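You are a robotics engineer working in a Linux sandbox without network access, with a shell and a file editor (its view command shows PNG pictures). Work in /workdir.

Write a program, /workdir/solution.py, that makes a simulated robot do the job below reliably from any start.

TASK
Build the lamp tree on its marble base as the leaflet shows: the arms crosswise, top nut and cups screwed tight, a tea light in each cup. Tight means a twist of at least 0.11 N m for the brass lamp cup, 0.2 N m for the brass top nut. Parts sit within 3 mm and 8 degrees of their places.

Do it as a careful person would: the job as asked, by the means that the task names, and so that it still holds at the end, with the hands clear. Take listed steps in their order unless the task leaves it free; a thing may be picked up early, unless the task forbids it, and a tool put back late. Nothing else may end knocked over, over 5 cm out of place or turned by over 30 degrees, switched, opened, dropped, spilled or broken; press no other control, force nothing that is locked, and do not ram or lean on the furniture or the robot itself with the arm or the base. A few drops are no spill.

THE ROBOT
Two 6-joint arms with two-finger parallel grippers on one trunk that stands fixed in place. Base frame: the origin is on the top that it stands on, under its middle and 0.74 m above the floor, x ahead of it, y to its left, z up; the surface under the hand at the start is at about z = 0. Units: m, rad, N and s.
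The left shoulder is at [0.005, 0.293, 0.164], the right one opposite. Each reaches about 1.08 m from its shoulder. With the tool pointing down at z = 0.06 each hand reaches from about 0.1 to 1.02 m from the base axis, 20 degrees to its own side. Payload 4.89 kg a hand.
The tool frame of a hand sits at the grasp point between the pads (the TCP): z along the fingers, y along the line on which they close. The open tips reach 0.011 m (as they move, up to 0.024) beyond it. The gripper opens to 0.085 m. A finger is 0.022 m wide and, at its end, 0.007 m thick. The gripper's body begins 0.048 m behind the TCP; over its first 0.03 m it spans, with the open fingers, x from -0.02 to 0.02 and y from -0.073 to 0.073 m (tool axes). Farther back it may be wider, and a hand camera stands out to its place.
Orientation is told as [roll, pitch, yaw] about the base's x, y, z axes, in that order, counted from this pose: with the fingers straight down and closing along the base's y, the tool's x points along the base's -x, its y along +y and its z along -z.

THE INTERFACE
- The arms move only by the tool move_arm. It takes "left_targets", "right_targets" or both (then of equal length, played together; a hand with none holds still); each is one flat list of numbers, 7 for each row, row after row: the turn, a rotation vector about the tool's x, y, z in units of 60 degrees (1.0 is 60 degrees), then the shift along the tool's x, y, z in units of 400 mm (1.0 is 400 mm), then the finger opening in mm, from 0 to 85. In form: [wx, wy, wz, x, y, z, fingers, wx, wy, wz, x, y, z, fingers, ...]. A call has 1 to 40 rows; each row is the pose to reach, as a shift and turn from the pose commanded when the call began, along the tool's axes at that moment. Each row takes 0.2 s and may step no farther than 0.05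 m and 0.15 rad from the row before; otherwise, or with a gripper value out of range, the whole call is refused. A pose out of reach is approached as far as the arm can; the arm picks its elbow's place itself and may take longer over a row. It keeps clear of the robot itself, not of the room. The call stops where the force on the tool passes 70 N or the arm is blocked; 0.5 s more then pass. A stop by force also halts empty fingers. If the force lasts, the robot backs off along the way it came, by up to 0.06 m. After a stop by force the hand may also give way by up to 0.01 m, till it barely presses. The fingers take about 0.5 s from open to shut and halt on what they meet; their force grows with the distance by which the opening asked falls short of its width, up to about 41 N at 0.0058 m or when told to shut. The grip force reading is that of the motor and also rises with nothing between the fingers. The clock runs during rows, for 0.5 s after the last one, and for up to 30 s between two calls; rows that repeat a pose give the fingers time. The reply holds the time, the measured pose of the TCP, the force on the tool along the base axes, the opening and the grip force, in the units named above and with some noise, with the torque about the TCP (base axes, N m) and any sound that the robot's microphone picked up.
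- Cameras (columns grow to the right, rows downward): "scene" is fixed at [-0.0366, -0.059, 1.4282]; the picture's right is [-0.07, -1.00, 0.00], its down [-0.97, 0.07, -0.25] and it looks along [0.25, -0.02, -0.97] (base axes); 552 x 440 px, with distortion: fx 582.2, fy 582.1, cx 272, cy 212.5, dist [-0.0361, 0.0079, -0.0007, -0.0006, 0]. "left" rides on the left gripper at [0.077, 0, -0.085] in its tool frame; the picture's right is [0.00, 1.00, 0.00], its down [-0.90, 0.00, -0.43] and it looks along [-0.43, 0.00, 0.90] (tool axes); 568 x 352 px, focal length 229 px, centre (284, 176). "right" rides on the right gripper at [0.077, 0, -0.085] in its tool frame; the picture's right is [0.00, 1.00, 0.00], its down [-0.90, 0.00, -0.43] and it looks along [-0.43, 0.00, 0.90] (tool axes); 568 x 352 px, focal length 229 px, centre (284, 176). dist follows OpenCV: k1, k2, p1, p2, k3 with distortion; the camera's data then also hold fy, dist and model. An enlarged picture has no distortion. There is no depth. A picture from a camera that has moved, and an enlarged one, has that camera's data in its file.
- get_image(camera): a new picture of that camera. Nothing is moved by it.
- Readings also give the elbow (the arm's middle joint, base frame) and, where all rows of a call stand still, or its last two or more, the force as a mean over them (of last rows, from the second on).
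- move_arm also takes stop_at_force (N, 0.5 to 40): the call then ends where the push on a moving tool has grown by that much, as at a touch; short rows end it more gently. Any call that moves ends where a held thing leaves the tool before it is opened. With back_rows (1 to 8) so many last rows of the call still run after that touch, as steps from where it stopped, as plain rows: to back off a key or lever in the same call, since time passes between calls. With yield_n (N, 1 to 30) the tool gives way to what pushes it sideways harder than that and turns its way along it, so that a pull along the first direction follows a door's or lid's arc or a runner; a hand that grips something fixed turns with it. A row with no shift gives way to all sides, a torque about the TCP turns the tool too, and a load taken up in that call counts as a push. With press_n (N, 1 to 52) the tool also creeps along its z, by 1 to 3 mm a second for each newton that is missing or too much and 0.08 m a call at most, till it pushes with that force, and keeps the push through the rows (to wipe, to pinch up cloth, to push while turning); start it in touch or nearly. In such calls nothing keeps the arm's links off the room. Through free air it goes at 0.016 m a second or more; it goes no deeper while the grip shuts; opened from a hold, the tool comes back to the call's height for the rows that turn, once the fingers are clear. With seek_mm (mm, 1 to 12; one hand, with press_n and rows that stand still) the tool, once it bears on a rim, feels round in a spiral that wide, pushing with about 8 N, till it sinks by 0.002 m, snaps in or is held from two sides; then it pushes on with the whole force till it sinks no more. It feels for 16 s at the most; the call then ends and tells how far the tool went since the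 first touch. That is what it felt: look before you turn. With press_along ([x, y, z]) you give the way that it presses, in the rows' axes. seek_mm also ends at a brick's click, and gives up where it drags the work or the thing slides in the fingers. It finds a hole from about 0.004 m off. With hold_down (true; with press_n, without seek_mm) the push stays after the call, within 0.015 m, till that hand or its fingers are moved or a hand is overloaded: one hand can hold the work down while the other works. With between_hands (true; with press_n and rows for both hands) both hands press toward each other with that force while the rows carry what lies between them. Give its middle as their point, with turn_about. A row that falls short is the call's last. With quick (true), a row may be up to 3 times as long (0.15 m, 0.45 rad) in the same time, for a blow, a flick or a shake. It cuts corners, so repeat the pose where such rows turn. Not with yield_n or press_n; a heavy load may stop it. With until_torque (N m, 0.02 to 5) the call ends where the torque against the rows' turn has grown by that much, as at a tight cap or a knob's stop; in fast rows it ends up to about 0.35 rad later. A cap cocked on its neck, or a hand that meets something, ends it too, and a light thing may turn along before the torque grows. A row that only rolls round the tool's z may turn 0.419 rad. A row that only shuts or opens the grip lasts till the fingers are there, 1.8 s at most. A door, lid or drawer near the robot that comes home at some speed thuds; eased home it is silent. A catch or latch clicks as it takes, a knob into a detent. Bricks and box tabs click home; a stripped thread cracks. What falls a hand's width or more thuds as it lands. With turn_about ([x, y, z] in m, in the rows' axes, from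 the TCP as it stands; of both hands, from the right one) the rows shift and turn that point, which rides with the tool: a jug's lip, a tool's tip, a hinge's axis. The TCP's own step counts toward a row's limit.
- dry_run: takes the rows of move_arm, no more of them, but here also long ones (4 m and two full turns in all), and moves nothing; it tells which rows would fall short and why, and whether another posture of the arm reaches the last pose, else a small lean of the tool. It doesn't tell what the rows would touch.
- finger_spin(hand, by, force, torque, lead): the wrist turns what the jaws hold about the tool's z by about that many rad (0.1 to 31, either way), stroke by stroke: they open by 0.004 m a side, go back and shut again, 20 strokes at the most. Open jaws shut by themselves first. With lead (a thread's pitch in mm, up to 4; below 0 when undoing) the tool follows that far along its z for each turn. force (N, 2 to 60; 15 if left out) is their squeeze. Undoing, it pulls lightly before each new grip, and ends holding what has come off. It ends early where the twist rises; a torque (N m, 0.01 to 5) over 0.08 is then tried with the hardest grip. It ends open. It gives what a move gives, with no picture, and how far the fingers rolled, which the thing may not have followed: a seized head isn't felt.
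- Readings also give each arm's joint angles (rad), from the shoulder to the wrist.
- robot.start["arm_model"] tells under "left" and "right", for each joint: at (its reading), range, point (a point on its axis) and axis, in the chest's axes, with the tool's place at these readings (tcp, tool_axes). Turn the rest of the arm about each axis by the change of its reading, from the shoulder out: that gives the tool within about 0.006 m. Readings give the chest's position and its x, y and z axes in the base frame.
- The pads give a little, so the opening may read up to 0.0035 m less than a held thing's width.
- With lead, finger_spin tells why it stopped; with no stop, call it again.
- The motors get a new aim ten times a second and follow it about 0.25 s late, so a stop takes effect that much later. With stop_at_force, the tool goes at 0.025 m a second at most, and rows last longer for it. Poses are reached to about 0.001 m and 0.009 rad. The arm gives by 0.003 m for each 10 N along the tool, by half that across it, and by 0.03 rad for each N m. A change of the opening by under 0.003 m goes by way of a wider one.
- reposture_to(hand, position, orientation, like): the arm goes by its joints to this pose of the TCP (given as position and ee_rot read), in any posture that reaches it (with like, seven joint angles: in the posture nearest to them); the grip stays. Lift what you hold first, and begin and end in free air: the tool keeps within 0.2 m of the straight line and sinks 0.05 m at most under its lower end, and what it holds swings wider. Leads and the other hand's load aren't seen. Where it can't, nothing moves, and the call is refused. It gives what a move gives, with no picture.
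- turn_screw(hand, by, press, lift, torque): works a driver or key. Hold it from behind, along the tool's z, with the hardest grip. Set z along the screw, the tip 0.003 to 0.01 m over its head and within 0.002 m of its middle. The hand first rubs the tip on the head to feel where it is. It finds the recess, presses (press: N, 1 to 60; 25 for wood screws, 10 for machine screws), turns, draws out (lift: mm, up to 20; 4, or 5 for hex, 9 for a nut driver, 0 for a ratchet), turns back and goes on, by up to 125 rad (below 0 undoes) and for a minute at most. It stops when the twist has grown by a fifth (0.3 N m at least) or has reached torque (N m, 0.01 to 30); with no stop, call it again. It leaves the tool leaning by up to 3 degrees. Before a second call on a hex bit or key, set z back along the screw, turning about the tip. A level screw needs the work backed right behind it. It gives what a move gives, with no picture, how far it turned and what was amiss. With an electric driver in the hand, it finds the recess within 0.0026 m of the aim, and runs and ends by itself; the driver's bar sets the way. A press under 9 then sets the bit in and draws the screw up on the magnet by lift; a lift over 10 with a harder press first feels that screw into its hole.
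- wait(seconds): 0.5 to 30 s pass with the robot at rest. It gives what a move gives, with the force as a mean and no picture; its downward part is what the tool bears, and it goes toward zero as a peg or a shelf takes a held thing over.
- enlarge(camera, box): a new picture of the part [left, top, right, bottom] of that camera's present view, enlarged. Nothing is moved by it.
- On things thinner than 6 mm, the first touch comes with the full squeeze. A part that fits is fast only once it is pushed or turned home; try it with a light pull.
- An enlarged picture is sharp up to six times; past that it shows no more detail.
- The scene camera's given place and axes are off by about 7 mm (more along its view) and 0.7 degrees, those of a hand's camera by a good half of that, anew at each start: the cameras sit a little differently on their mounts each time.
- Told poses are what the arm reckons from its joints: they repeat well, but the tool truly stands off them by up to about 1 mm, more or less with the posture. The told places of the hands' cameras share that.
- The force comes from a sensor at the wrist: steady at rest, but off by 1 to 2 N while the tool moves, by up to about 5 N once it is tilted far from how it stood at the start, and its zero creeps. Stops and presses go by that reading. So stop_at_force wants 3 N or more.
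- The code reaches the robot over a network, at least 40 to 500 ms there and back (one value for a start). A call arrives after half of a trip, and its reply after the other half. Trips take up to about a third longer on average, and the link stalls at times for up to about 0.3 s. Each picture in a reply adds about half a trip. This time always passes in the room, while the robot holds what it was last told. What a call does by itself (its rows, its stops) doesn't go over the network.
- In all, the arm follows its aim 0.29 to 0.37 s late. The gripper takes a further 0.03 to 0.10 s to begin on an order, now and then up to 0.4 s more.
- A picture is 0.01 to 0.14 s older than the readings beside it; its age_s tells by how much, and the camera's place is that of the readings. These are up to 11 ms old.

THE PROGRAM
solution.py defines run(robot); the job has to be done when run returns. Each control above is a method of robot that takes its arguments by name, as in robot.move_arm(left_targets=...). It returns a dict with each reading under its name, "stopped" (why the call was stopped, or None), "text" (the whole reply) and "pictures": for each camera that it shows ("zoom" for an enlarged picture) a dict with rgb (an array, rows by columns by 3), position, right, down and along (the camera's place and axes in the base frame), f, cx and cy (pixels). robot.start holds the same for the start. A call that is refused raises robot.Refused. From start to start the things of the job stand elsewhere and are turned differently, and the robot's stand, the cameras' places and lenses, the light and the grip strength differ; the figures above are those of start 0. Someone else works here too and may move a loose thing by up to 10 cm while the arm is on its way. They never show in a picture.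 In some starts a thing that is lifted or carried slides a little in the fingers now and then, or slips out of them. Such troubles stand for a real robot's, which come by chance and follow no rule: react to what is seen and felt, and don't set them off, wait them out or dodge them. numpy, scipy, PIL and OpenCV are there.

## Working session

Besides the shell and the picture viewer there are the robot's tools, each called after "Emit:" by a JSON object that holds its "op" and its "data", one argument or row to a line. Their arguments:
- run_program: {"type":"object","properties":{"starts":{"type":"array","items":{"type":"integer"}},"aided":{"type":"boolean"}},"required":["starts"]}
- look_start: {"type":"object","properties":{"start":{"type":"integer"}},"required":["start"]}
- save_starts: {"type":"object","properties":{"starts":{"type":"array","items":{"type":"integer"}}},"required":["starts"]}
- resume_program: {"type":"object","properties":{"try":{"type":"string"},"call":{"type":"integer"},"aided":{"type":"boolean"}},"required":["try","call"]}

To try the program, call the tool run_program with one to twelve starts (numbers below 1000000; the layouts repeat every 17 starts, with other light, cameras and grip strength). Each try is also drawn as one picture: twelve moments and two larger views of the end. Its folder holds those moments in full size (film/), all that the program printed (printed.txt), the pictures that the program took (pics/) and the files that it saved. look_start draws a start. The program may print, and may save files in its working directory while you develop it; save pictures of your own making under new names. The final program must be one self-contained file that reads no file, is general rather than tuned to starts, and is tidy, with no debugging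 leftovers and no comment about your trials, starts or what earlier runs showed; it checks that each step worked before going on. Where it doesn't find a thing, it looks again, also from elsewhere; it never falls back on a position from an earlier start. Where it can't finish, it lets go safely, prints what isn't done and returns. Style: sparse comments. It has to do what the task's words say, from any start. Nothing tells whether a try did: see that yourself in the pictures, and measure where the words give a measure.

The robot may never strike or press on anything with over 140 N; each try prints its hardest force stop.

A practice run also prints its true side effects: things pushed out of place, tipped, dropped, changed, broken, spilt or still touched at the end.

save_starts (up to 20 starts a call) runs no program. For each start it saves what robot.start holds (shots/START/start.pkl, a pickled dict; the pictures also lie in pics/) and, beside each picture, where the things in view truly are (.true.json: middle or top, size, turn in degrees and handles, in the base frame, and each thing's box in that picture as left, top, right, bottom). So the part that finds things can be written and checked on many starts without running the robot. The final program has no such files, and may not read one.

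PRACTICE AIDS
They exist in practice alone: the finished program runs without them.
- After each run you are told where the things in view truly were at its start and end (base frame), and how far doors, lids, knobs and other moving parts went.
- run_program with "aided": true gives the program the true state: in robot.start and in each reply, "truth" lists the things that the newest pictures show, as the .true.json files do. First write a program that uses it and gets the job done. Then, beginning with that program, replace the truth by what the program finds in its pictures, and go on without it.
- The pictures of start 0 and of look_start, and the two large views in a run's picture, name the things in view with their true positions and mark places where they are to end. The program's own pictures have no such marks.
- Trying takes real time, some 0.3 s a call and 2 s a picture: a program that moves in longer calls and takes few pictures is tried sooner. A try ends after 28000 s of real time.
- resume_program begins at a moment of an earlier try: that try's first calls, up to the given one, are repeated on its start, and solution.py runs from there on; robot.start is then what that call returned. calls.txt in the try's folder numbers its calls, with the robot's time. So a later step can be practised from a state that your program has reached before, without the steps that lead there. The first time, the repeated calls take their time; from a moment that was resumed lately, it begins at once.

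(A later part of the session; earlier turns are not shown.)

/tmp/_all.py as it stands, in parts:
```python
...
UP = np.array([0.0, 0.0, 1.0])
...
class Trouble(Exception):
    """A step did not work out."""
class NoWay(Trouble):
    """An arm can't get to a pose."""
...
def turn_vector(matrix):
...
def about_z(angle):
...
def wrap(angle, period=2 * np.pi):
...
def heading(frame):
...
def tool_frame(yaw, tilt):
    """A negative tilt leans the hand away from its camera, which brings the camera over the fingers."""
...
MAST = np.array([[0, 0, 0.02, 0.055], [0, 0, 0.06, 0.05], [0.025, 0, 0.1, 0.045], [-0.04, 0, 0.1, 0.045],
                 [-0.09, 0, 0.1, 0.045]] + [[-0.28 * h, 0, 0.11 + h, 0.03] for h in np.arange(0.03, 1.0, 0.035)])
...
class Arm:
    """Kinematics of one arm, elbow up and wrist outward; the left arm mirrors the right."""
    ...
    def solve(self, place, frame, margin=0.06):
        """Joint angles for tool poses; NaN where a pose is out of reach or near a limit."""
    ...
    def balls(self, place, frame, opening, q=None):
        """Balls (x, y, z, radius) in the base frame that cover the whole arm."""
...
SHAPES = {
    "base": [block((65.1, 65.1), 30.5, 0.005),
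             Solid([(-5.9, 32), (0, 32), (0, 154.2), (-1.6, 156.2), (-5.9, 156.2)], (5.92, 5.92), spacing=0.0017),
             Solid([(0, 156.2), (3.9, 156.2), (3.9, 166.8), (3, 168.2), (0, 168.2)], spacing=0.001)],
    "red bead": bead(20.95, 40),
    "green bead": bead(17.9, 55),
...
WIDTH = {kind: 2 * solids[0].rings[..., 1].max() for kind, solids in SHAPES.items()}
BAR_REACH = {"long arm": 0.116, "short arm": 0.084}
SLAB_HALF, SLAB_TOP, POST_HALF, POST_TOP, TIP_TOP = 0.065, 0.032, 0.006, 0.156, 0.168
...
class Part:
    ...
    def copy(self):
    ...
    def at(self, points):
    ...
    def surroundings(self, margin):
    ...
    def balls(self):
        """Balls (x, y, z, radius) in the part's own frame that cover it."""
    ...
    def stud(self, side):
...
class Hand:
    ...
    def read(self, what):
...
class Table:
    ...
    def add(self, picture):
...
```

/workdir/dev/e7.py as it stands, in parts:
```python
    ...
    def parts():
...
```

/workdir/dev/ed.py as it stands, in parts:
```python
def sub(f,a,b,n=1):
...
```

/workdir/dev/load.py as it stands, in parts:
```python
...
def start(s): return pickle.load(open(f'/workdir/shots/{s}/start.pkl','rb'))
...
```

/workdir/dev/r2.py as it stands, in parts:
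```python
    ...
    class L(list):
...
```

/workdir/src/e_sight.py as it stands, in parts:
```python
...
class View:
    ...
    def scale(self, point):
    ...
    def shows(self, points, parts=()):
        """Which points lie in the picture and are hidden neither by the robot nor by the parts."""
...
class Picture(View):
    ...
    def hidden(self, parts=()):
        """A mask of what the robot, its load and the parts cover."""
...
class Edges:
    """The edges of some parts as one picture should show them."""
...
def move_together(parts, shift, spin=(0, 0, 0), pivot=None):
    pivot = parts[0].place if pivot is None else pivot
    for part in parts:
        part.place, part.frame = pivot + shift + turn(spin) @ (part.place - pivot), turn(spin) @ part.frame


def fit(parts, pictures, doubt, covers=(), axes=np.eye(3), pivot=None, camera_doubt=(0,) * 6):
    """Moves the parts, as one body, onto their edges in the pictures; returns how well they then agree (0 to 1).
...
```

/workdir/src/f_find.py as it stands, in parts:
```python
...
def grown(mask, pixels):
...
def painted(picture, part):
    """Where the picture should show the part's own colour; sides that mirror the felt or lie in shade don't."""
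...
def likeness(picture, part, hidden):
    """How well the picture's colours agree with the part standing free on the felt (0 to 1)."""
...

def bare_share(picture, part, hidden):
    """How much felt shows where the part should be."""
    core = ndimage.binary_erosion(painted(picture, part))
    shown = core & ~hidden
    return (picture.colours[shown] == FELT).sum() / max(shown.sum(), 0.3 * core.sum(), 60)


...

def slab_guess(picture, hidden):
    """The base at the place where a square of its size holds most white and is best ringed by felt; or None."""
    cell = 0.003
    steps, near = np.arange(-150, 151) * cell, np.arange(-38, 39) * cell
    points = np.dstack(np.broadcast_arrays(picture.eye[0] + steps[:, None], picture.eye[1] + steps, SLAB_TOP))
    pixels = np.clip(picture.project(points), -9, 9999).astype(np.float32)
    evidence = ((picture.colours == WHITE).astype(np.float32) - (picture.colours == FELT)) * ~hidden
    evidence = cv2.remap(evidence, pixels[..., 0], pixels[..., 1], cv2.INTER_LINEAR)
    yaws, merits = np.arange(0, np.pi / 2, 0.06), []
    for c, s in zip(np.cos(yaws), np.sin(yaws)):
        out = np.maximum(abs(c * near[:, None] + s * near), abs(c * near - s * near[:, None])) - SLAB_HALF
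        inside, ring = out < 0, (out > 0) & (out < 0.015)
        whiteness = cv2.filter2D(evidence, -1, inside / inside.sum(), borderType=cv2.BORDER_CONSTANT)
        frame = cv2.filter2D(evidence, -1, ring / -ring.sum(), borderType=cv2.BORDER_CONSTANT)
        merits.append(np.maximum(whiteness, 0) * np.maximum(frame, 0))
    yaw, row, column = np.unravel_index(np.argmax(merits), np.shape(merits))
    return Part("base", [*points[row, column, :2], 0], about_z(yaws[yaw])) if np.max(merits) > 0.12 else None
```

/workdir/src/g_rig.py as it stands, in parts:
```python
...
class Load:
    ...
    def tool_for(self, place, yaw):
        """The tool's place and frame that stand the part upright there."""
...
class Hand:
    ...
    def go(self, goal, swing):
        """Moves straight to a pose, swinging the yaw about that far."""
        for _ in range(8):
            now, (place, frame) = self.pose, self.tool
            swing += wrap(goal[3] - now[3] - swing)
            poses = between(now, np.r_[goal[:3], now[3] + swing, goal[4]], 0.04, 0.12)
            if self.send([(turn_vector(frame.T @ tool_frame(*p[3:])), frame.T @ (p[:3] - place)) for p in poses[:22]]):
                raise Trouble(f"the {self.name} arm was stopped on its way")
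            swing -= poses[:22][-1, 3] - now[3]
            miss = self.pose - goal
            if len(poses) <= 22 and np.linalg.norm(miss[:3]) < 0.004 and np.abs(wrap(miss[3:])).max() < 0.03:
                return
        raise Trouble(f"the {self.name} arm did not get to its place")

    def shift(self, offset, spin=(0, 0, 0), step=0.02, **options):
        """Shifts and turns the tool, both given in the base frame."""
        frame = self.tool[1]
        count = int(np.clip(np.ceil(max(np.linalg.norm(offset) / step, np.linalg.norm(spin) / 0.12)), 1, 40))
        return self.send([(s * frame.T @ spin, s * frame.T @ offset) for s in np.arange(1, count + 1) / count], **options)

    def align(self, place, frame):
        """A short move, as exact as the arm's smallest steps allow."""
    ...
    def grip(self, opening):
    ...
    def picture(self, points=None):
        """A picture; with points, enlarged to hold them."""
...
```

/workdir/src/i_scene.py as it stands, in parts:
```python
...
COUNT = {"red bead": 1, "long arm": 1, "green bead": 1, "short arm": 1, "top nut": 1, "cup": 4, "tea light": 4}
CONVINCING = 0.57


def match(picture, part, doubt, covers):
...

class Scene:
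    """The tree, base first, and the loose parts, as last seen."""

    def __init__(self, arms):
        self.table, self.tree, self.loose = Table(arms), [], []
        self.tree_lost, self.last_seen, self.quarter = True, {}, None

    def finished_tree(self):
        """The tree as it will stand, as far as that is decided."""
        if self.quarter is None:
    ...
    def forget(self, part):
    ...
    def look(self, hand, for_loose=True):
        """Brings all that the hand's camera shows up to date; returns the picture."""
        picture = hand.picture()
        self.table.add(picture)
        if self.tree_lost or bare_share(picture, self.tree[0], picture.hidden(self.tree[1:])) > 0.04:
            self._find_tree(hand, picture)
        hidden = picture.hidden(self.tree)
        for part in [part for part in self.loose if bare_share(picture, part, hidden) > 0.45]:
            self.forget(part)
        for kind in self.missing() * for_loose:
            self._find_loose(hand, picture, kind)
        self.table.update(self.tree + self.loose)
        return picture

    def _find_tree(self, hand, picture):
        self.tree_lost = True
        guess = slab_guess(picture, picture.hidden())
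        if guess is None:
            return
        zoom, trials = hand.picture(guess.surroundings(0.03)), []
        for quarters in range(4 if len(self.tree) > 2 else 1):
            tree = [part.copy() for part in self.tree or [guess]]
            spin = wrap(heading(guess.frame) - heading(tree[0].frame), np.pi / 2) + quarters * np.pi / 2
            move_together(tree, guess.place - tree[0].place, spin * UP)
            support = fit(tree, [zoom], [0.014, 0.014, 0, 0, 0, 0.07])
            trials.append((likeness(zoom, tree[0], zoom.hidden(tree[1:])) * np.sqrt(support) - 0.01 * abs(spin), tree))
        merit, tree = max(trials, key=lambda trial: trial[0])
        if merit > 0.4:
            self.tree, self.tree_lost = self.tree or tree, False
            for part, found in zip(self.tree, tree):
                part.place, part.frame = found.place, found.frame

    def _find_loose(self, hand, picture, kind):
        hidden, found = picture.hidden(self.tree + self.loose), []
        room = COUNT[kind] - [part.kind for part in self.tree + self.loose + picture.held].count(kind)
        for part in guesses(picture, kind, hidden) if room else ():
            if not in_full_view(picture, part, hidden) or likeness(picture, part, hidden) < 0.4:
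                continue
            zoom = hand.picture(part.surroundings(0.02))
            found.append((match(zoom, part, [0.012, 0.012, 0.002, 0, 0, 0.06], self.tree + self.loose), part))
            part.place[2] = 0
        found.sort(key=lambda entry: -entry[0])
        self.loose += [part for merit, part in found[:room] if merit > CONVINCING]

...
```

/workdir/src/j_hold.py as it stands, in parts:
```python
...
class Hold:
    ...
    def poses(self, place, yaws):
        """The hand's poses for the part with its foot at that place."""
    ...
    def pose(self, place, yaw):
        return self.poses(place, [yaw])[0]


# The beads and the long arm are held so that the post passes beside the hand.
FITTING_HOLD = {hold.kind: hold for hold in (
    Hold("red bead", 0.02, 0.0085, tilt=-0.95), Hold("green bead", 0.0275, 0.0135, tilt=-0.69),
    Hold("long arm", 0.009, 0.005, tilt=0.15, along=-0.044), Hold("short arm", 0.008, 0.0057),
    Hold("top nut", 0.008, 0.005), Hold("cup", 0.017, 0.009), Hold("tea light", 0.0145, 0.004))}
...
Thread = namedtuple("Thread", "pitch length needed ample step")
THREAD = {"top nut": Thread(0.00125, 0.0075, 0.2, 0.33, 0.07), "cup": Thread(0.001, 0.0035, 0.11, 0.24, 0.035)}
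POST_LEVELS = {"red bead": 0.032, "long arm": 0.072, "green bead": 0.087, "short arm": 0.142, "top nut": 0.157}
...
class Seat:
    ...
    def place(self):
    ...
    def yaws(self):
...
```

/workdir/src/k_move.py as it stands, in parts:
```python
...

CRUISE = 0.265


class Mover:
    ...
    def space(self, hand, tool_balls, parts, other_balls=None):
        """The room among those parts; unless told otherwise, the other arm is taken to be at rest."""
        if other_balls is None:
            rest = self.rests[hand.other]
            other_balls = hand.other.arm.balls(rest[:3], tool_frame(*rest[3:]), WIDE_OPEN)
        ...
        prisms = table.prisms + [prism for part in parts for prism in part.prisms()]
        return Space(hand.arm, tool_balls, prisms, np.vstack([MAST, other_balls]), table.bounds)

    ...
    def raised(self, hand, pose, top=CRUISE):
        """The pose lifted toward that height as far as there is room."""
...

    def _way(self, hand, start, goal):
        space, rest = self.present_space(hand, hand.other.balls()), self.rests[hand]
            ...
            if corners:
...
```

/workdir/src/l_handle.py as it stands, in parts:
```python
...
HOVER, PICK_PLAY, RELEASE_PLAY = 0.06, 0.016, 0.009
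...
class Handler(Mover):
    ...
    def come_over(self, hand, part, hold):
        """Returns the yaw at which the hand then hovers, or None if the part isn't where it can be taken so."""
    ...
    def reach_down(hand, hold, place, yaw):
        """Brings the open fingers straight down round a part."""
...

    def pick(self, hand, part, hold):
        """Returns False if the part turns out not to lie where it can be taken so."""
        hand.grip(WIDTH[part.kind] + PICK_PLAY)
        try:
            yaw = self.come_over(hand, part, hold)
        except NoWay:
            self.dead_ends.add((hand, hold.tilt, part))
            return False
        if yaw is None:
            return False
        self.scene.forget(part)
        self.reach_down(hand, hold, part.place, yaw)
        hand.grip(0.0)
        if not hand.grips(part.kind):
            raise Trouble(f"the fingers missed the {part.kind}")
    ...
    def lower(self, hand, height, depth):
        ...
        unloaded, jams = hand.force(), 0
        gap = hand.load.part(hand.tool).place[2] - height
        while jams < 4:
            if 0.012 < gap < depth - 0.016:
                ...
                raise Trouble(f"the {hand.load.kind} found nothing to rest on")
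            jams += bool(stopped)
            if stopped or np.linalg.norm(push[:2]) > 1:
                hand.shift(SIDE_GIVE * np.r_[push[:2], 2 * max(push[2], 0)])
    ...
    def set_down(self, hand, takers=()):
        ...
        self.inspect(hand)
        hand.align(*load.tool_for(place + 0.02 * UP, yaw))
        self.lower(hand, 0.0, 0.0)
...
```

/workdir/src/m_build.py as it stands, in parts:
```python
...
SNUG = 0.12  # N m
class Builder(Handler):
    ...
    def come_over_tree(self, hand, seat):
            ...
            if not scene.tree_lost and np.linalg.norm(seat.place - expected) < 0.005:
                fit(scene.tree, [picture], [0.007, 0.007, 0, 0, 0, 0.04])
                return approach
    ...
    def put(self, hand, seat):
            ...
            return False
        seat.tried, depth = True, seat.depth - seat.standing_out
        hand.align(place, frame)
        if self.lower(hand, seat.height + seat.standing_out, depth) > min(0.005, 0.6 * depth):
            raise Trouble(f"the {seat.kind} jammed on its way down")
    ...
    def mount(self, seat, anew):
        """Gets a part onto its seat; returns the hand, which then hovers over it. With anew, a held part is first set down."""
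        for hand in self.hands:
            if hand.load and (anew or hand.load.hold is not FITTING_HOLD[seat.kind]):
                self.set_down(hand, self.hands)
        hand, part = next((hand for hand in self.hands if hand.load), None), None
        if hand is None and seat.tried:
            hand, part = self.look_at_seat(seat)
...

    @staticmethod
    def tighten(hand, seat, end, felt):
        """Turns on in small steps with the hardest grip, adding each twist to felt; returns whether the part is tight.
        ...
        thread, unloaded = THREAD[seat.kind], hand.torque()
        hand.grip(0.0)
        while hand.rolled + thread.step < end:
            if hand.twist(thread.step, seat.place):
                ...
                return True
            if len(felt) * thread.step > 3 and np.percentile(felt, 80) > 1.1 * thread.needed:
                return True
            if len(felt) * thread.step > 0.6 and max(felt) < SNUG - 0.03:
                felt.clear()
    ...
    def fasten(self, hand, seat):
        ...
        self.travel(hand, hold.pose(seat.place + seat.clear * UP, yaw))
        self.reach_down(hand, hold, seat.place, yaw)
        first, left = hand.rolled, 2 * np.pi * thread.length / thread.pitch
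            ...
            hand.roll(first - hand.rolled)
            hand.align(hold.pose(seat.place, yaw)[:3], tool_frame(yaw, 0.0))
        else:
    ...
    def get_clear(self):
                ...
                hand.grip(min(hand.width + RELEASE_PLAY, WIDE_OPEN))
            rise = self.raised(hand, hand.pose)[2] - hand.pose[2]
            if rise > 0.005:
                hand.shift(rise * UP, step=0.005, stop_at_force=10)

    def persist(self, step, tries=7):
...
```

```bash
cd /workdir && ls; ls runs 2>/dev/null | tail -5; cat dev/mock.py dev/mock2.py dev/mockall.sh; cat dev/vis.py
```

```text
dev
montage.py
pics
runs
shots
solution.py
src
start0
022_start1
022_start12
022_start2
022_start4
022_start7
exec(open('/workdir/dev/vis.py').read())
import sys,traceback,io,contextlib
SRC={**{i:f'017_start{i}' for i in range(8)},**{i:f'020_start{i}' for i in (8,9,10,11,13,14,15,16)},12:'013_start12'}
def world(n):
    f=f'/tmp/world{n}.pkl'
    if not os.path.exists(f):
        r=Run(SRC[n]); e=max([e for e in r.E.values() if len(e['tree'])==1],key=lambda e:(len(e['loose']),-e['n']))
        tree,loose=e['tree'],list(e['loose'])
        if len(loose)<13:
            T=[t for k in r.E.values() for t in tparts(k['truth']) if t.place[2]<0.003 and t.kind!='base']
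            for t in T:
                if all(np.linalg.norm(t.place-l[1])>0.02 for l in loose) and [l[0] for l in loose].count(t.kind)<COUNT[t.kind]: loose.append((t.kind,t.place,t.frame))
        pickle.dump((tree,loose,r.table),open(f,'wb'))
    return pickle.load(open(f,'rb'))
class Fake:
    class Refused(Exception): pass
    def __init__(s,n): s.start=start(n); s.r={k:v for k,v in s.start.items() if k!='pictures'}; s.r['stopped']=None; s.calls=0; s.worst=(1,''); s.m=None; s.tag=''; s.asked={}
    def put(s,h,p,R):
        q=s.m.rig.hands[h].arm.solve(p,R)
        if np.isnan(q[0]): s.note(-1,'unreachable'); return False
        s.r[h+'_position']=p.tolist(); s.r[h+'_ee_rot']=Rotation.from_matrix(R@DOWNWARD.T).as_euler('xyz').tolist(); s.r[h+'_joint angles']=np.insert(q,2,0).tolist(); return True
    def note(s,v,w=''):
        if v<s.worst[0]: s.worst=(round(float(v),4),w+' '+'>'.join(f.name for f in traceback.extract_stack() if f.filename.endswith('_all.py'))[-60:]+' '+s.tag)
    def move_arm(s,**k):
        h='left' if 'left_targets' in k else 'right'; rows=np.reshape(k[h+'_targets'],(-1,7)); hand=s.m.rig.hands[h]; p,R=rpose(s.r,h); s.r=dict(s.r); s.calls+=1
        assert len(rows)<=40
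        d=np.diff(np.vstack([np.zeros(7),rows]),axis=0); assert np.linalg.norm(d[:,3:6],axis=1).max()*.4<0.05
        s.r['clock']+=0.2*len(rows)+0.8; poses=[]
        for r in rows:
            P,Q=p+R@r[3:6]*.4,R@turn(r[:3]*np.pi/3)
            if not s.put(h,P,Q): break
            poses.append(np.r_[P,yaw_and_tilt(Q)])
        w=rows[-1,6]/1000; near=[x for x in s.m.scene.loose+s.m.scene.tree[1:] if np.linalg.norm((x.place-P)[:2])<(0.06 if x.kind in BAR_REACH else 0.03)]
        near.sort(key=lambda x:np.linalg.norm(x.at([0,0,HEIGHT[x.kind]/2])-P)); was=s.asked.get(h,1); s.asked[h]=w
        if w<0.001: w=WIDTH[s.grab] if was>=0.001 else s.r[h+'_grip_width']
        s.r[h+'_grip_width']=w
        if poses:
            parts=s.m.scene.tree+[x for x in s.m.scene.loose if all(np.linalg.norm((x.place-q[:3])[:2])>(0.06 if x.kind in BAR_REACH else 0.03) for q in (P,p))]
            s.note(s.m.space(hand,hand_balls(w),parts,hand.other.balls()).slack(np.array(poses)).min())
        return s.r
    def wait(s,seconds): s.calls+=1; s.r['clock']+=seconds+.5; return s.r
class Dummy: held=[]
Hand.picture=lambda s,points=None:Dummy()
def fit(*a,**k): return 0.9
def _look(s,hand,for_loose=True): s.tree_lost=False; return Dummy()
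Scene.look=_look; Scene.refine=lambda s,h,p:True
Handler.lower=lambda s,hand,height,*a,**k:hand.shift((height-hand.load.part(hand.tool).place[2])*UP)
exec(open('/workdir/dev/mock2.py').read())
def make(n,shift=None):
    f=Fake(n); m=Builder(f); f.m=m; tree,loose,tb=world(n); sc=m.scene
    sc.tree,sc.loose,sc.tree_lost=mk(tree),mk(loose),False
    sc.table.felt,sc.table.covered,sc.table.prisms,sc.table.bounds=tb
    if shift is not None:
        rg=np.random.default_rng(shift)
        for p in [sc.tree[0]]+[sc.loose[i] for i in rg.permutation(len(sc.loose))[:3]]:
            o=np.array(sc.table.prisms+[q for x in sc.tree+sc.loose if x is not p for q in x.prisms()]+[prism((0,0),radius=.1,high=1),prism((0,.293),radius=.08,high=1),prism((0,-.293),radius=.08,high=1)])
            for _ in range(200):
                a=rg.uniform(0,6.28); c=Part(p.kind,p.place+rg.uniform(.04,.1)*np.array([np.cos(a),np.sin(a),0]),p.frame@about_z(rg.uniform(-.3,.3)))
                pts=c.surroundings(0).reshape(-1,3)*[1,1,0]+0.005*UP
                if gap_to_prisms(pts,o).min()>0.025 and pts[:,0].min()>0.06: p.place,p.frame=c.place,c.frame; break
    m.choose_rests()
    for h in m.hands: f.put(h.name,m.rests[h][:3],tool_frame(*m.rests[h][3:]))
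    m.rig.reading=f.r; m.survey=lambda:None
    return m,f
def one(n,shift=None,verbose=False):
    m,f=make(n,shift); t=time.process_time(); relays=[]
    bn=m.bring_nearer
    m.swings=[]
    def b(parts,*a): r=bn(parts,*a); relays.append(parts[0].kind[:5]+('' if r else '!')); return r
    m.bring_nearer=b; ins=m.install
    def i(seat): f.tag=seat.kind; return ins(seat)
    m.install=i
    if not verbose:
        m.persist=lambda step,tries=0:step(0)
    try:
        with contextlib.redirect_stdout(io.StringIO()): m.build(); m.withdraw()
        res='ok'
    except Exception as e: res=f'FAIL {f.tag}: {e}'; one.tb=traceback.format_exc()
    print(n,shift,np.round(m.scene.tree[0].place[:2],2),res,f'cpu{time.process_time()-t:.0f} calls{f.calls} t{f.r["clock"]:.0f}',f.worst[0] if 'tea light' in f.worst[1] and f.worst[0]>0 else f.worst,*relays,*m.swings,list(map(len,[m.dead_ends])),flush=True); return m,f
if __name__=='__main__':
    for a in sys.argv[1:]:
        a=a.split(':'); one(int(a[0]),int(a[1]) if len(a)>1 else None)
        if os.environ.get('TB'): print(getattr(one,'tb','')[:2500])
def _fasten(s,hand,seat):
    hold=FITTING_HOLD[seat.kind]; ap=s.seat_approach(hand,seat); yaw=ap.yaw+ap.swing/2
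    s.travel(hand,hold.pose(seat.place+seat.clear*UP,yaw)); s.reach_down(hand,hold,seat.place,yaw)
    keep=s.scene.tree; s.scene.tree=keep[:-1]
    hand.twist(ap.swing,seat.place); hand.roll(-ap.swing); hand.roll(0.3); s.let_go(hand,seat.kind,seat.clear); s.scene.tree=keep
    s.swings.append(round(ap.swing,1))
Builder.fasten=_fasten
def _lower(s,hand,height,*a,**k): hand.shift((height-hand.load.part(hand.tool).place[2])*UP); return 0
Handler.lower=_lower
Builder.seated=lambda s,hand,seat:seat.stand_in()
_rd=Handler.reach_down
def rd(hand,hold,place,yaw):
    hand.rig.robot.grab=hold.kind; sc=hand.rig.robot.m.scene; keep=sc.tree
    if place[2]>0.02: sc.tree=keep[:-1]
    _rd(hand,hold,place,yaw); sc.tree=keep
Handler.reach_down=staticmethod(rd)
#!/bin/bash
# usage: mockall.sh [seed]
s=${1:+:$1}; cd /workdir; export OMP_NUM_THREADS=1 OPENBLAS_NUM_THREADS=1
(python dev/mock.py 0$s 1$s 2$s 3$s 4$s 5$s 6$s 7$s 8$s > /tmp/m1.txt 2>&1 &  python dev/mock.py 9$s 10$s 11$s 12$s 13$s 14$s 15$s 16$s > /tmp/m2.txt 2>&1; wait); cat /tmp/m1.txt /tmp/m2.txt
exec(open('/workdir/dev/load.py').read()); exec(open('/workdir/dev/sheet.py').read())
import time,copy
NAMES={'marble lamp base':'base','long lamp arm':'long arm','short lamp arm':'short arm','brass top nut':'top nut','brass lamp cup':'cup'}
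def tparts(T):
    out=[]
    for t in T:
        k=NAMES.get(t['name'],t['name'])
        if k in SHAPES:
            p=Part(k,[*t['centre'][:2],t['foot_top_z'][0]],about_z(np.radians(t['yaw']))); p.tilt=t['tilt']; out.append(p)
    return out
def mk(L): return [Part(*p) for p in L]
class Run:
    def __init__(s,name):
        s.name=name; d=pickle.load(open(glob.glob(f'/workdir/runs/{name}/log.pkl')[0],'rb')); s.E={e['n']:e for e in d['log']}; s.table=d['table']
    def pic(s,n):
        e=s.E[n]; cam=Camera.__new__(Camera); cam.__dict__.update(e['cam']); data=dict(e['data']); data['rgb']=cv2.imdecode(data['rgb'],1)
        p=Picture(data,cam,e['place'],e['balls'],mk(e['held'])); p.raw=data['rgb']; p.n=n; p.e=e; p.zoom=data['f']>240; p.truth=tparts(e['truth']); return p
    def fits(s,kind=None):
        return [f for e in s.E.values() for f in e['fits'] if kind in (None,f['before'][0][0])]
def overlay(p,parts,covers=(),k=2,crop=None):
    im=cv2.resize(np.ascontiguousarray(getattr(p,'raw',p.rgb.astype(np.uint8))),None,fx=k,fy=k,interpolation=cv2.INTER_CUBIC)
    E=Edges(p,parts,covers)
    if len(E.points):
        uv=(E.layout()[1]+0.5)*k-0.5
        for u in uv: cv2.circle(im,tuple(np.round(u*16).astype(int)),10,(0,255,255),-1,cv2.LINE_AA,4)
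        if crop:
            lo=np.maximum(uv.min(0)-crop,0).astype(int); hi=(uv.max(0)+crop).astype(int); im=im[lo[1]:hi[1],lo[0]:hi[0]]
    return im
PAL=np.array([[60,110,70],[255,255,255],[220,180,0],[200,140,90],[255,0,0],[0,255,0],[0,120,255],[0,0,0]],np.uint8)
def cropat(p,part,im,m=0.012):
    uv=p.project(part.surroundings(m).reshape(-1,3)); k=im.shape[0]/p.rgb.shape[0]
    lo=np.maximum(uv.min(0)*k,0).astype(int); hi=(uv.max(0)*k).astype(int); return im[lo[1]:hi[1],lo[0]:hi[0]]
def near(p,part): return min([t for t in p.truth if t.kind==part.kind],key=lambda t:np.linalg.norm(t.place-part.place),default=None)
```

```bash
cd /workdir && grep -n -B25 -A6 "fingers missed the cup" runs/022_start2/trace.txt | cut -c1-230 | tail -50; grep -n "arm_model" -r dev/load.py; cat dev/load.py
```

```text
430-[1262.3 c728 p98]   stroke 2.09 went 2.10 grip 11.7 F [ 3.5 -1.8  0. ] T 0.04 False
431-[1272.7 c733 p98]   stroke 2.09 went 2.09 grip 14.1 F [ 0.2 -0.3  0.3] T 0.04 False
432-[1285.8 c740 p98]   stroke 2.09 went 2.10 grip 14.2 F [ 3.6 -2.5 -0.4] T 0.05 False
433-[1298.8 c747 p98]   stroke 2.09 went 2.09 grip 11.9 F [-0.7 -0.9 -0.3] T 0.03 False
434-[1311.2 c754 p98]   stroke 2.09 went 2.09 grip 14.0 F [ 0.  -0.9  0. ] T 0.04 False
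435-[1321.4 c759 p98]   stroke 2.09 went 2.10 grip 14.7 F [2.3 1.2 0.3] T 0.06 False
436-[1334.4 c766 p98]   stroke 2.09 went 2.10 grip 12.0 F [ 1.7 -2.7 -0.1] T 0.03 False
437-[1344.8 c771 p98]   stroke 2.09 went 2.09 grip 14.7 F [ 2.9 -1.6 -0.1] T 0.04 False
438-[1353.9 c778 p98]    mv right 15 {'until_torque': 0.12} [0.3917, 0.0873, 0.1866] [-0.002, 0.002, 0.035] F [-1.1, -0.7, -0.1] T [0.13, -0.04, -0.04] w 0.0452 12.9 | stopped in row 8 (right hand): the torque grew by the amount a
439-[1356.2 c778 p98]   stroke 2.09 went 0.88 grip 12.9 F [-1.1 -0.7 -0.1] T -0.04 True
440-[1367.0 c786 p98]   tighten cup True grip 24.2 F [-0.5 -2.2 -0.5] [0.2, 0.22, 0.29]
441-[1369.9 c788 p98] seated right cup@[0.3913 0.0873 0.157 ]
442-[1371.2 c790 p99]   fit cupx1 pics[99] sup 0.88 at [0.3914 0.087  0.1568] moved [ 0.1 -0.3 -2. ] err [0.4 1.  0.3] tilt 0/0.0 0.2s
443-[1371.2 c790 p99]   -> seated cup@[0.3914 0.087  0.1568]
444-[1371.2 c790 p99]   -> fasten None
445-[1371.2 c790 p99]   -> install cup@[0.3917 0.0869 0.157 ]
446-[1371.2 c790 p99] install cup@[0.2574 0.1112 0.157 ]
447-[1371.2 c790 p99] search  [ 0.3138 -0.1455 -0.    ]
448-[1371.2 c790 p99] search  [0.3228 0.0993 0.    ]
449-[1371.2 c790 p99] pick left cup@[ 0.2513 -0.2863  0.    ] hold0.0
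450-[1391.0 c801 p101]   fit cupx1 pics[101] sup 0.88 at [ 0.2508 -0.2872 -0.0001] moved [-0.5 -0.9 -0.1] err [-0.2 -0.2 -0.6] tilt 0/0.0 0.1s
451-[1391.0 c801 p101]     match cup 0.89
452-[1391.0 c801 p101]   fit cupx1 pics[101] sup 0.86 at [ 0.2507 -0.2872 -0.    ] moved [ 0. -0. -0.] err [-0.3 -0.2 -0.5] tilt 0/0.0 0.1s
453-[1391.0 c801 p101]     match cup 0.89
454-[1391.0 c801 p101]   forget cup [ 0.2507 -0.2872 -0.    ] err [-0.3 -0.2 -0.5] tilt 0/0.0
455:[1404.8 c811 p101] TROUBLE the fingers missed the cup ['step', 'mount', 'fetch', 'g', 'pick'] [('left', array([ 0.2511, -0.287 ,  0.0705,  0.393 , -0.005 ]), 0.0), ('right', array([ 0.3295, -0.3187,  0.551 ,  0.002 ,  0.002 ])
456-[1416.2 c815 p102]    T after marble lamp base [0.325, 0.099, 0.084] tilt 0 yaw 84.0
457-[1416.2 c815 p102]    T after red bead [0.324, 0.099, 0.052] tilt 0 yaw -155.0
458-[1416.2 c815 p102]    T after long lamp arm [0.325, 0.099, 0.083] tilt 0 yaw 80.0
459-[1416.2 c815 p102]    T after tea light [0.411, -0.132, 0.009] tilt 0 yaw 49.0
460-[1416.2 c815 p102]    T after tea light [0.206, -0.375, 0.009] tilt 0 yaw -154.0
461-[1416.2 c815 p102]    T after green bead [0.324, 0.099, 0.114] tilt 0 yaw 11.0
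import glob,os,pickle,json
_src=''.join(open(f).read() for f in sorted(glob.glob('/workdir/src/[a-y]_*.py')))
open('/tmp/_all.py','w').write(_src)
exec(compile(_src,'/tmp/_all.py','exec'),globals())
np.set_printoptions(precision=4,suppress=True,linewidth=160)
def start(s): return pickle.load(open(f'/workdir/shots/{s}/start.pkl','rb'))
def rpose(r,h): return np.array(r[h+'_position']), Rotation.from_euler('xyz',r[h+'_ee_rot']).as_matrix()@DOWNWARD
def proj(pc,X):
    q=np.asarray(X,float)-pc['position']; z=q@pc['along']; x=(q@pc['right'])/z; y=(q@pc['down'])/z
    if 'dist' in pc:
        k=pc['dist']; r2=x*x+y*y; s=1+k[0]*r2+k[1]*r2*r2; x,y=x*s,y*s
    return np.stack([pc['f']*x+pc['cx'],pc['f']*y+pc['cy']],-1),z
```

```bash
cd /workdir && cat > /tmp/t.py <<'E'
exec(open('/workdir/dev/load.py').read())
s=start(2); L,R=Arm('left',s),Arm('right',s)
ob=R.balls(np.array([0.3295,-0.3187,0.551]),tool_frame(0,0),0.085)
for z in (0.13,0.0705,0.05,0.03,0.011):
    p=np.array([0.2511,-0.287,z]); F=tool_frame(0.393,0); b=L.balls(p,F,0.06); q=L.solve(p,F)
    gm=np.linalg.norm(b[:,None,:3]-MAST[:,:3],axis=2)-b[:,None,3]-MAST[:,3]
    go=np.linalg.norm(b[:,None,:3]-ob[:,:3],axis=2)-b[:,None,3]-ob[:,3]
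    print(z,q,'mast',gm.min().round(4),np.unravel_index(gm.argmin(),gm.shape),'other',go.min().round(4),np.unravel_index(go.argmin(),go.shape), 'floor',(b[4:,2]-b[4:,3])[:30].min())
print(L.limits)
E
python /tmp/t.py; sed -n 461,500p runs/022_start2/trace.txt | cut -c1-200 | grep -v " T after"; sed -n 795,815p runs/022_start2/calls.txt | cut -c1-250
```

```text
0.13 [1.1228 0.6342 1.287  1.9212 1.5708 1.5158] mast 0.0899 (np.int64(14), np.int64(14)) other 0.0306 (np.int64(39), np.int64(6)) floor 0.0942
0.0705 [1.1228 0.6921 1.3526 2.0447 1.5708 1.5158] mast 0.0812 (np.int64(14), np.int64(14)) other 0.0131 (np.int64(39), np.int64(6)) floor 0.0942
0.05 [1.1228 0.7155 1.37   2.0855 1.5708 1.5158] mast 0.0785 (np.int64(14), np.int64(14)) other 0.0142 (np.int64(39), np.int64(6)) floor 0.0942
0.03 [1.1228 0.7399 1.3844 2.1243 1.5708 1.5158] mast 0.0763 (np.int64(14), np.int64(14)) other 0.0189 (np.int64(39), np.int64(6)) floor 0.0942
0.011 [1.1228 0.7645 1.3958 2.1603 1.5708 1.5158] mast 0.0732 (np.int64(14), np.int64(13)) other 0.0264 (np.int64(39), np.int64(6)) floor 0.0942
[[-2.9671  2.9671]
 [-1.6581  1.9548]
 [ 0.0349  2.8623]
 [-1.1519  4.7648]
 [-2.9671  2.9671]
 [-3.0543  3.0543]]
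[1416.2 c815 p102] search  [ 0.2507 -0.2872 -0.    ]
[1423.9 c820 p104]   fit cupx1 pics[104] sup 0.83 at [ 0.2509 -0.2866  0.0001] moved [ 0.1 -0.6  0.1] err [-0.1  0.4 -0.4] tilt 0/0.0 0.1s
[1423.9 c820 p104]     match cup 0.88
[1423.9 c820 p104] search  [0.3228 0.0993 0.    ]
[1423.9 c820 p104] pick left cup@[ 0.2509 -0.2866  0.    ] hold0.0
[1437.4 c829 p106]   fit cupx1 pics[106] sup 0.86 at [ 0.2508 -0.2873 -0.    ] moved [-0.1 -0.7 -0. ] err [-0.2 -0.3 -0.5] tilt 0/0.0 0.1s
[1437.4 c829 p106]     match cup 0.88
[1437.4 c829 p106]   fit cupx1 pics[106] sup 0.87 at [ 0.2508 -0.2873  0.    ] moved [-0.  0.  0.] err [-0.2 -0.3 -0.5] tilt 0/0.0 0.1s
[1437.4 c829 p106]     match cup 0.88
[1437.4 c829 p106]   forget cup [ 0.2508 -0.2873  0.    ] err [-0.2 -0.3 -0.5] tilt 0/0.0
[1449.4 c835 p106]   -> pick True
[1449.4 c835 p106] put left cup@[0.2574 0.1112 0.157 ]
[1449.4 c835 p106] aim left cup@[0.2574 0.1112 0.157 ]
[1449.4 c835 p106] search  [0.3228 0.0993 0.    ]
[1460.0 c841 p107]   fit basex9 pics[107] sup 0.64 at [0.3229 0.0991 0.    ] moved [ 0.1 -0.2  0. ] err [-2.1  0.1  0.1] tilt 0/0.0 dyaw -2.9 0.2s
[1470.0 c850 p109]   fit short armx1 pics[108, 109] sup 0.50 at [0.3252 0.0988 0.1413] moved [ 0.7 -0.3 -0.7] err [ 0.2 -0.2 -0.2] tilt 0/0.0 dyaw 0.3 0.2s
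[1470.0 c850 p109]   -> aim [np.float64(0.01), np.float64(-0.131), np.float64(2.094)]
[1472.0 c851 p109] inspect left
[1473.3 c853 p110]   fit cupx1 pics[110] sup 0.84 at [0.2585 0.1115 0.1918] moved [ 0.7 -0.1 -1.2] err [ 0.5 -0.4  0.3] tilt 0/0.4 0.1s
[1473.3 c853 p110]   fit cupx1 pics[110] sup 0.84 at [0.2587 0.1115 0.1916] moved [ 0.9 -0.1 -1.4] err [ 0.6 -0.5  0.1] tilt 0/0.4 0.1s
[1473.3 c853 p110]   fit cupx1 pics[110] sup 0.84 at [0.2587 0.1115 0.1916] moved [ 0.9 -0.1 -1.4] err [ 0.6 -0.5  0.1] tilt 0/0.4 0.1s
[1473.3 c853 p110]   fit cupx1 pics[110] sup 0.85 at [0.2587 0.1115 0.1916] moved [ 0.9 -0.1 -1.4] err [ 0.6 -0.4  0.1] tilt 0/0.4 0.1s
[1473.3 c853 p110]   -> inspect True
[1476.6 c855 p110] lower left 0.161 0.005
[1476.6 c856 p110]    mv left 13 {'stop_at_force': 4} [0.2574, 0.1115, 0.1911] [0.002, 0.009, -0.131] F [0.5, -0.6, 0.0] T [0.06, 0.13, 0.05] w 0.0448 23.9 | stopped in row 12 (left hand): the force o
[1479.8 c857 p110]    wt [0.2574, 0.1116, 0.1911] [0.002, 0.01, -0.131] F [-2.3, -2.1, 0.7] T [0.04, 0.11, 0.03] w 0.0448 23.7
[1481.0 c857 p110]   -> lower -0.001
[1483.6 c858 p110]   stroke 1.05 went 1.04 grip 23.2 F [-2.1 -1.1  0.4] T 0.06 False
[1486.4 c860 p110]   -> put True
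[1486.4 c860 p110] seated left cup@[0.2584 0.1114 0.157 ]
[1487.7 c862 p111]   fit cupx1 pics[111] sup 0.82 at [0.2579 0.1118 0.1595] moved [-0.5  0.4  0.7] err [-0.1 -0.2 -0. ] tilt 0/0.0 0.1s
795 1384.9 s move_arm
796 1386.0 s move_arm
797 1387.2 s wait
798 1387.5 s get_image
799 1389.8 s move_arm
800 1391.0 s wait
801 1391.2 s enlarge
802 1392.8 s move_arm
803 1394.0 s wait
804 1396.2 s move_arm
805 1397.4 s wait
806 1398.5 s move_arm
807 1399.8 s wait
808 1400.9 s move_arm
809 1402.1 s wait
810 1403.3 s move_arm
811 1404.8 s move_arm
812 1406.1 s move_arm
813 1414.9 s move_arm
814 1416.2 s move_arm
815 1416.5 s get_image
```

```bash
cd /workdir && cat > /tmp/e.py <<'E'
exec(open('/workdir/dev/ed.py').read())
# --- tree model
sub('src/f_find.py','''def bare_share(picture, part, hidden):
    """How much felt shows where the part should be."""
    core = ndimage.binary_erosion(painted(picture, part))
    shown = core & ~hidden''','''def bare_share(picture, part, hidden, margin=0.0):
    """How much felt shows where the part should be."""
    core = ~grown(~painted(picture, part), np.clip(margin * picture.scale(part.place), 1, 10))
    shown = core & ~hidden''')
sub('src/f_find.py','''def slab_guess(picture, hidden):
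    """The base at the place where a square of its size holds most white and is best ringed by felt; or None."""''',
'''def slab_guesses(picture, hidden):
    """The base at up to two places where a square of its size holds most white and is best ringed by felt."""''')
sub('src/f_find.py','''    yaw, row, column = np.unravel_index(np.argmax(merits), np.shape(merits))
    return Part("base", [*points[row, column, :2], 0], about_z(yaws[yaw])) if np.max(merits) > 0.12 else None
''','''    merits = np.array(merits)
    for _ in range(2):
        yaw, row, column = np.unravel_index(np.argmax(merits), merits.shape)
        if merits[yaw, row, column] > 0.12:
            yield Part("base", [*points[row, column, :2], 0], about_z(yaws[yaw]))
        merits[:, np.linalg.norm(points - points[row, column], axis=2) < 2 * SLAB_HALF] = 0
''')
sub('src/i_scene.py','''class Scene:
''','''def restack(tree):
    """Centres each part over the post or stud that it sits on."""
    studs = [part.stud(side) for part in tree if part.kind in BAR_REACH for side in (-1, 1)]
    for part in tree[1:]:
        guide = tree[0].place if part.kind in POST_LEVELS else min(studs, key=lambda stud: np.linalg.norm(stud - part.place))
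        part.place = np.r_[guide[:2], part.place[2]]


def fit_tree(tree, picture, reach):
    """Fits the base, then each arm within its play on the post; tells how well all edges then agree (0 to 1)."""
    base, before = tree[0], tree[0].copy()
    fit([base], [picture], [reach, reach, 0, 0, 0, 5 * reach], tree[1:])
    move_together(tree[1:], base.place - before.place, turn_vector(base.frame @ before.frame.T), before.place)
    restack(tree)
    for arm in [part for part in tree if part.kind in BAR_REACH]:
        branch = [arm] + [part for part in tree if part.kind not in POST_LEVELS and 0 < part.place[2] - arm.place[2] < 0.04]
        trial = [part.copy() for part in branch]
        move_together(trial, np.zeros(3), wrap(heading(base.frame) - heading(arm.frame), np.pi / 2) * UP)
        if fit(trial, [picture], [0, 0, 0, 0, 0, ARM_PLAY], [part for part in tree if part not in branch]) > 0.45:
            move_together(branch, np.zeros(3), turn_vector(trial[0].frame @ arm.frame.T))
    edges = Edges(picture, tree)
    return edges.support() if len(edges.points) > 12 else 0.0


class Scene:
''')
sub('src/i_scene.py','CONVINCING = 0.57\n','CONVINCING = 0.57\nARM_PLAY = 0.1  # rad\n')
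sub('src/i_scene.py','picture.hidden(self.tree[1:])) > 0.04:','picture.hidden(self.tree[1:]), margin=0.004) > 0.02:')
s=open('/workdir/src/i_scene.py').read()
a=s.index('    def _find_tree'); b=s.index('    def _find_loose')
s=s[:a]+'''    def _find_tree(self, hand, picture):
        self.tree_lost, trials = True, []
        for guess in [*slab_guesses(picture, picture.hidden()), *self.tree[:1]]:
            if not picture.shows(guess.at(SHAPES["base"][0].rings[2])).any():
                continue
            zoom = hand.picture(guess.surroundings(0.03))
            nearest = wrap(heading(guess.frame) - heading((self.tree or [guess])[0].frame), np.pi / 2)
            for spin in (nearest, nearest - np.copysign(np.pi / 2, nearest))[:1 + (len(self.tree) > 2)]:
                tree = [part.copy() for part in self.tree or [guess]]
                move_together(tree, guess.place - tree[0].place, spin * UP)
                support = fit_tree(tree, zoom, 0.014)
                trials.append((likeness(zoom, tree[0], zoom.hidden(tree[1:])) * np.sqrt(support) - 0.03 * abs(spin), tree))
            if max(merit for merit, _ in trials) > 0.7:
                break
        merit, tree = max(trials, key=lambda trial: trial[0], default=(0, None))
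        if merit > 0.4:
            self.tree, self.tree_lost = self.tree or tree, False
            for part, found in zip(self.tree, tree):
                part.place, part.frame = found.place, found.frame

'''+s[b:]
open('/workdir/src/i_scene.py','w').write(s)
sub('src/m_build.py','fit(scene.tree, [picture], [0.007, 0.007, 0, 0, 0, 0.04])','fit_tree(scene.tree, picture, 0.007)')
sub('src/e_sight.py','''    pivot = parts[0].place if pivot is None else pivot
    for part''','''    pivot = parts[0].place if pivot is None else pivot
    for part''')
# --- guarded descents
sub('src/g_rig.py','''                raise Trouble(f"the {self.name} arm was stopped on its way")

    def twist''','''                raise Trouble(f"the {self.name} arm was stopped on its way")
        if np.linalg.norm(place - self.tool[0]) > 0.003:
            raise NoWay(f"the {self.name} arm did not get to its place")

    def descend(self, place, frame):
        """Comes straight down to a pose, feeling its way."""
        self.align(np.r_[place[:2], self.pose[2]], frame)
        if self.shift(place - self.tool[0], step=0.004, stop_at_force=5):
            raise Trouble(f"the {self.name} hand met something on its way down")
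        self.align(place, frame)

    def twist''')
sub('src/g_rig.py','''                return
        raise Trouble(f"the {self.name} arm did not get to its place")''','''                return
        raise NoWay(f"the {self.name} arm did not get to its place")''')
s=open('/workdir/src/l_handle.py').read()
a=s.index('    @staticmethod\n    def reach_down'); b=s.index('        hand.grip(0.0)\n')
s=s[:a]+'''    def pick(self, hand, part, hold):
        """Returns False if the part turns out not to lie where it can be taken so."""
        hand.grip(WIDTH[part.kind] + PICK_PLAY)
        try:
            yaw = self.come_over(hand, part, hold)
            if yaw is None:
                return False
            hand.descend(*hold.tool(part.place, yaw))
        except NoWay:
            self.dead_ends.add((hand, hold.tilt, part))
            self.lift_out(hand)
            return False
        self.scene.forget(part)
'''+s[b:]
open('/workdir/src/l_handle.py','w').write(s)
sub('src/j_hold.py','''        return self.poses(place, [yaw])[0]
''','''        return self.poses(place, [yaw])[0]

    def tool(self, place, yaw):
        return self.pose(place, yaw)[:3], tool_frame(yaw, self.tilt)
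''')
sub('src/k_move.py','''    def _way(self''','''    def lift_out(self, hand):
        rise = self.raised(hand, hand.pose)[2] - hand.pose[2]
        if rise > 0.005:
            hand.shift(rise * UP, step=0.005, stop_at_force=10)

    def _way(self''')
sub('src/m_build.py','''            rise = self.raised(hand, hand.pose)[2] - hand.pose[2]
            if rise > 0.005:
                hand.shift(rise * UP, step=0.005, stop_at_force=10)
''','''            self.lift_out(hand)
''')
sub('src/m_build.py','self.reach_down(hand, hold, seat.place, yaw)','hand.descend(*hold.tool(seat.place, yaw))')
sub('src/m_build.py','hand.align(hold.pose(seat.place, yaw)[:3], tool_frame(yaw, 0.0))','hand.align(*hold.tool(seat.place, yaw))')
sub('src/m_build.py','''        seat.tried, depth = True, seat.depth - seat.standing_out
        hand.align(place, frame)
''','''        seat.tried, depth = True, seat.depth - seat.standing_out
        hand.descend(place, frame)
''')
sub('src/l_handle.py','hand.align(*load.tool_for(place + 0.02 * UP, yaw))','hand.descend(*load.tool_for(place + 0.015 * UP, yaw))')
sub('src/m_build.py','''        for hand in self.hands:
            if hand.load and (anew or hand.load.hold is not FITTING_HOLD[seat.kind]):
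                self.set_down(hand, self.hands)
''','''        for hand in self.hands:
            seat.tried &= not hand.load
            if hand.load and (anew or hand.load.hold is not FITTING_HOLD[seat.kind]):
                self.set_down(hand, self.hands)
''')
sub('src/l_handle.py','''            jams += bool(stopped)
''','''            jams += bool(stopped) or gap > before - way / 2
''')
sub('src/l_handle.py','''            gap = hand.load.part(hand.tool).place[2] - height
            if gap < 0.0018''','''            before, gap = gap, hand.load.part(hand.tool).place[2] - height
            if gap < 0.0018''')
# --- room for the robot's own guard
sub('src/k_move.py','np.vstack([MAST, other_balls]), table.bounds)','np.vstack([MAST, other_balls + [0, 0, 0, ARM_TO_ARM]]), table.bounds)')
sub('src/k_move.py','CRUISE = 0.265\n','CRUISE = 0.265\nARM_TO_ARM = 0.02\n')
# --- tightening
sub('src/j_hold.py','0.11, 0.24, 0.035)','0.11, 0.24, 0.0175)')
sub('src/m_build.py','''            if len(felt) * thread.step > 3 and np.percentile(felt, 80) > 1.1 * thread.needed:
                return True
            if len(felt) * thread.step > 0.6 and max(felt) < SNUG - 0.03:''','''            angle = len(felt) * thread.step
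            if angle > 2 and np.percentile(felt, 92) > np.interp(angle, [2, 7], [1.6, 1.1]) * thread.needed:
                return True
            if angle > 0.6 and max(felt) < SNUG - 0.03:''')
E
python /tmp/e.py; grep -h "tighten" runs/022_start*/trace.txt | cut -c1-330
```

```text
[ 627.5 c395 p73]   tighten top nut True grip 41.4 F [-0.7 -1.   1.4] [0.15, 0.19, 0.23, 0.34, 0.44, 0.42, 0.36, 0.3, 0.18, 0.29, 0.41, 0.41, 0.38, 0.3, 0.22, 0.39, 0.49]
[ 791.2 c494 p81]   tighten cup True grip 39.6 F [-1.1 -4.2  1.4] [0.17, 0.19, 0.2, 0.2, 0.21, 0.42]
[ 972.5 c605 p89]   tighten cup True grip 40.4 F [ 4.1 -0.9  0.6] [0.17, 0.17, 0.19, 0.19, 0.19, 0.19, 0.58]
[1170.3 c734 p97]   tighten cup True grip 40.5 F [-0.7 -4.3 -0.1] [0.18, 0.2, 0.19, 0.19, 0.46]
[1420.9 c897 p109]   tighten cup True grip 40.9 F [0.6 2.7 0.9] [0.18, 0.19, 0.2, 0.2, 0.19, 0.57]
[ 665.4 c379 p70]   tighten top nut True grip 38.8 F [0.3 0.3 0.1] [0.15, 0.19, 0.21, 0.24, 0.38, 0.4, 0.43, 0.42, 0.35, 0.31, 0.18, 0.27, 0.38, 0.42, 0.38, 0.3, 0.19, 0.35, 0.46, 0.46]
[ 835.3 c464 p78]   tighten cup True grip 38.5 F [-3.5  1.6  0.1] [0.15, 0.14, 0.16, 0.19, 0.18, 0.17, 0.57]
[1022.6 c559 p86]   tighten cup True grip 38.9 F [ 3.6 -2.6 -0.7] [0.16, 0.18, 0.19, 0.19, 0.2, 0.19, 0.49]
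[1256.3 c697 p97]   tighten cup True grip 38.7 F [-2.7  6.3 -0.9] [0.13, 0.14, 0.16, 0.16, 0.2, 0.19, 0.19, 0.19, 0.63]
[1529.8 c856 p110]   tighten cup True grip 38.5 F [-0.4 -3.1 -0.3] [0.17, 0.19, 0.19, 0.19, 0.19, 0.73]
[ 920.7 c513 p94]   tighten top nut True grip 32.3 F [-0.3 -0.4  0.4] [0.1, 0.16, 0.25, 0.29, 0.38, 0.28, 0.24, 0.22, 0.14, 0.18, 0.3, 0.32, 0.27, 0.21, 0.14, 0.28, 0.4, 0.29, 0.28, 0.22, 0.11, 0.21, 0.36, 0.31, 0.25, 0.21, 0.21, 0.31, 0.38]
[1107.5 c616 p102]   tighten cup True grip 31.5 F [-0.9  0.6 -0.9] [0.2, 0.19, 0.33]
[1277.5 c701 p111]   tighten cup True grip 31.4 F [ 4.4 -2.5 -0.8] [0.16, 0.18, 0.18, 0.2, 0.2, 0.49]
[1543.6 c850 p123]   tighten cup True grip 31.7 F [-1.9 -4.6  0.2] [0.22, 0.22, 0.2, 0.2, 0.36]
[1820.6 c1006 p135]   tighten cup True grip 31.1 F [ 1.1  2.9 -1.4] [0.18, 0.19, 0.21, 0.19, 0.21, 0.4]
[ 804.2 c465 p73]   tighten top nut False grip 24.9 F [-0.4  0.   0.3] [0.05, 0.1, 0.14, 0.15, 0.21, 0.24, 0.19, 0.19, 0.14, 0.08, 0.19, 0.28, 0.21, 0.17, 0.14, 0.08, 0.14, 0.27, 0.19, 0.17, 0.13, 0.09, 0.21, 0.27, 0.21, 0.16, 0.13, 0.08, 0.19, 0.21, 0.2, 0.13, 0.04, 0.19, 0.26, 0.22, 0.17, 0.15, 0.04, 0.12, 0.27, 0.21, 0.2, 0.1
[ 814.9 c472 p73]   tighten top nut True grip 25.1 F [-0.2 -0.6  0. ] [0.16, 0.31, 0.25]
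[ 987.0 c567 p81]   tighten cup True grip 23.4 F [-1.4 -0.6  0.4] [0.13, 0.15, 0.15, 0.17, 0.18, 0.18, 0.2, 0.18, 0.2, 0.11, 0.3]
[1179.3 c675 p89]   tighten cup True grip 24.5 F [ 1.3 -0.9 -0.3] [0.17, 0.19, 0.21, 0.19, 0.2, 0.36]
[1367.0 c786 p98]   tighten cup True grip 24.2 F [-0.5 -2.2 -0.5] [0.2, 0.22, 0.29]
[1641.3 c953 p111]   tighten cup True grip 24.7 F [-2.   3.3  1.2] [0.14, 0.16, 0.16, 0.18, 0.18, 0.2, 0.19, 0.47]
[ 662.2 c392 p67]   tighten top nut True grip 33.2 F [ 0.  -0.2 -0.2] [0.14, 0.21, 0.23, 0.22, 0.16, 0.05, 0.21, 0.29, 0.15, 0.25, 0.19, 0.13, 0.1, 0.23, 0.28, 0.22, 0.17, 0.11, 0.19, 0.3, 0.29, 0.24, 0.17, 0.08, 0.14, 0.29, 0.26, 0.22, 0.16, 0.09, 0.26, 0.36, 0.26, 0.21, 0.14, 0.08, 0.2, 0.32, 0.25, 0.18, 0.14, 0.16, 0.31]
[ 876.4 c529 p75]   tighten cup True grip 32.5 F [-1.3  2.2  0. ] [0.19, 0.2, 0.39]
[1057.7 c634 p83]   tighten cup True grip 32.6 F [ 3.5 -0.9 -0.2] [0.19, 0.19, 0.47]
[1481.7 c943 p91]   tighten cup True grip 32.6 F [ 3.7 -3.6 -0.7] [0.18, 0.19, 0.19, 0.2, 0.19, 0.31, 0.29]
[ 625.9 c400 p68]   tighten top nut True grip 33.1 F [0.2 0.8 0.2] [0.14, 0.15, 0.05, 0.15, 0.21, 0.24, 0.26, 0.24, 0.21, 0.15, 0.07, 0.2, 0.33, 0.26, 0.22, 0.16, 0.14, 0.28, 0.29, 0.28, 0.21, 0.16, 0.1, 0.24, 0.32, 0.24, 0.15, 0.06, 0.21, 0.33, 0.28, 0.25, 0.18, 0.07, 0.16, 0.27, 0.28, 0.22, 0.16, 0.13, 0.28, 0.33, 0.28]
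[ 793.1 c500 p76]   tighten cup True grip 30.6 F [-1.4  3.5  0.2] [0.17, 0.19, 0.18, 0.2, 0.17, 0.26, 0.24, 0.15, 0.16, 0.29, 0.43]
[1006.7 c631 p88]   tighten cup True grip 32.4 F [1.9 0.2 0.3] [0.17, 0.19, 0.36]
[1235.6 c780 p100]   tighten cup True grip 32.3 F [-0.8 -1.4  0.4] [0.2, 0.2, 0.19, 0.19, 0.46]
[1476.1 c935 p112]   tighten cup True grip 30.8 F [ 0.1  1.7 -0.3] [0.2, 0.21, 0.25, 0.22, 0.13, 0.3]
```

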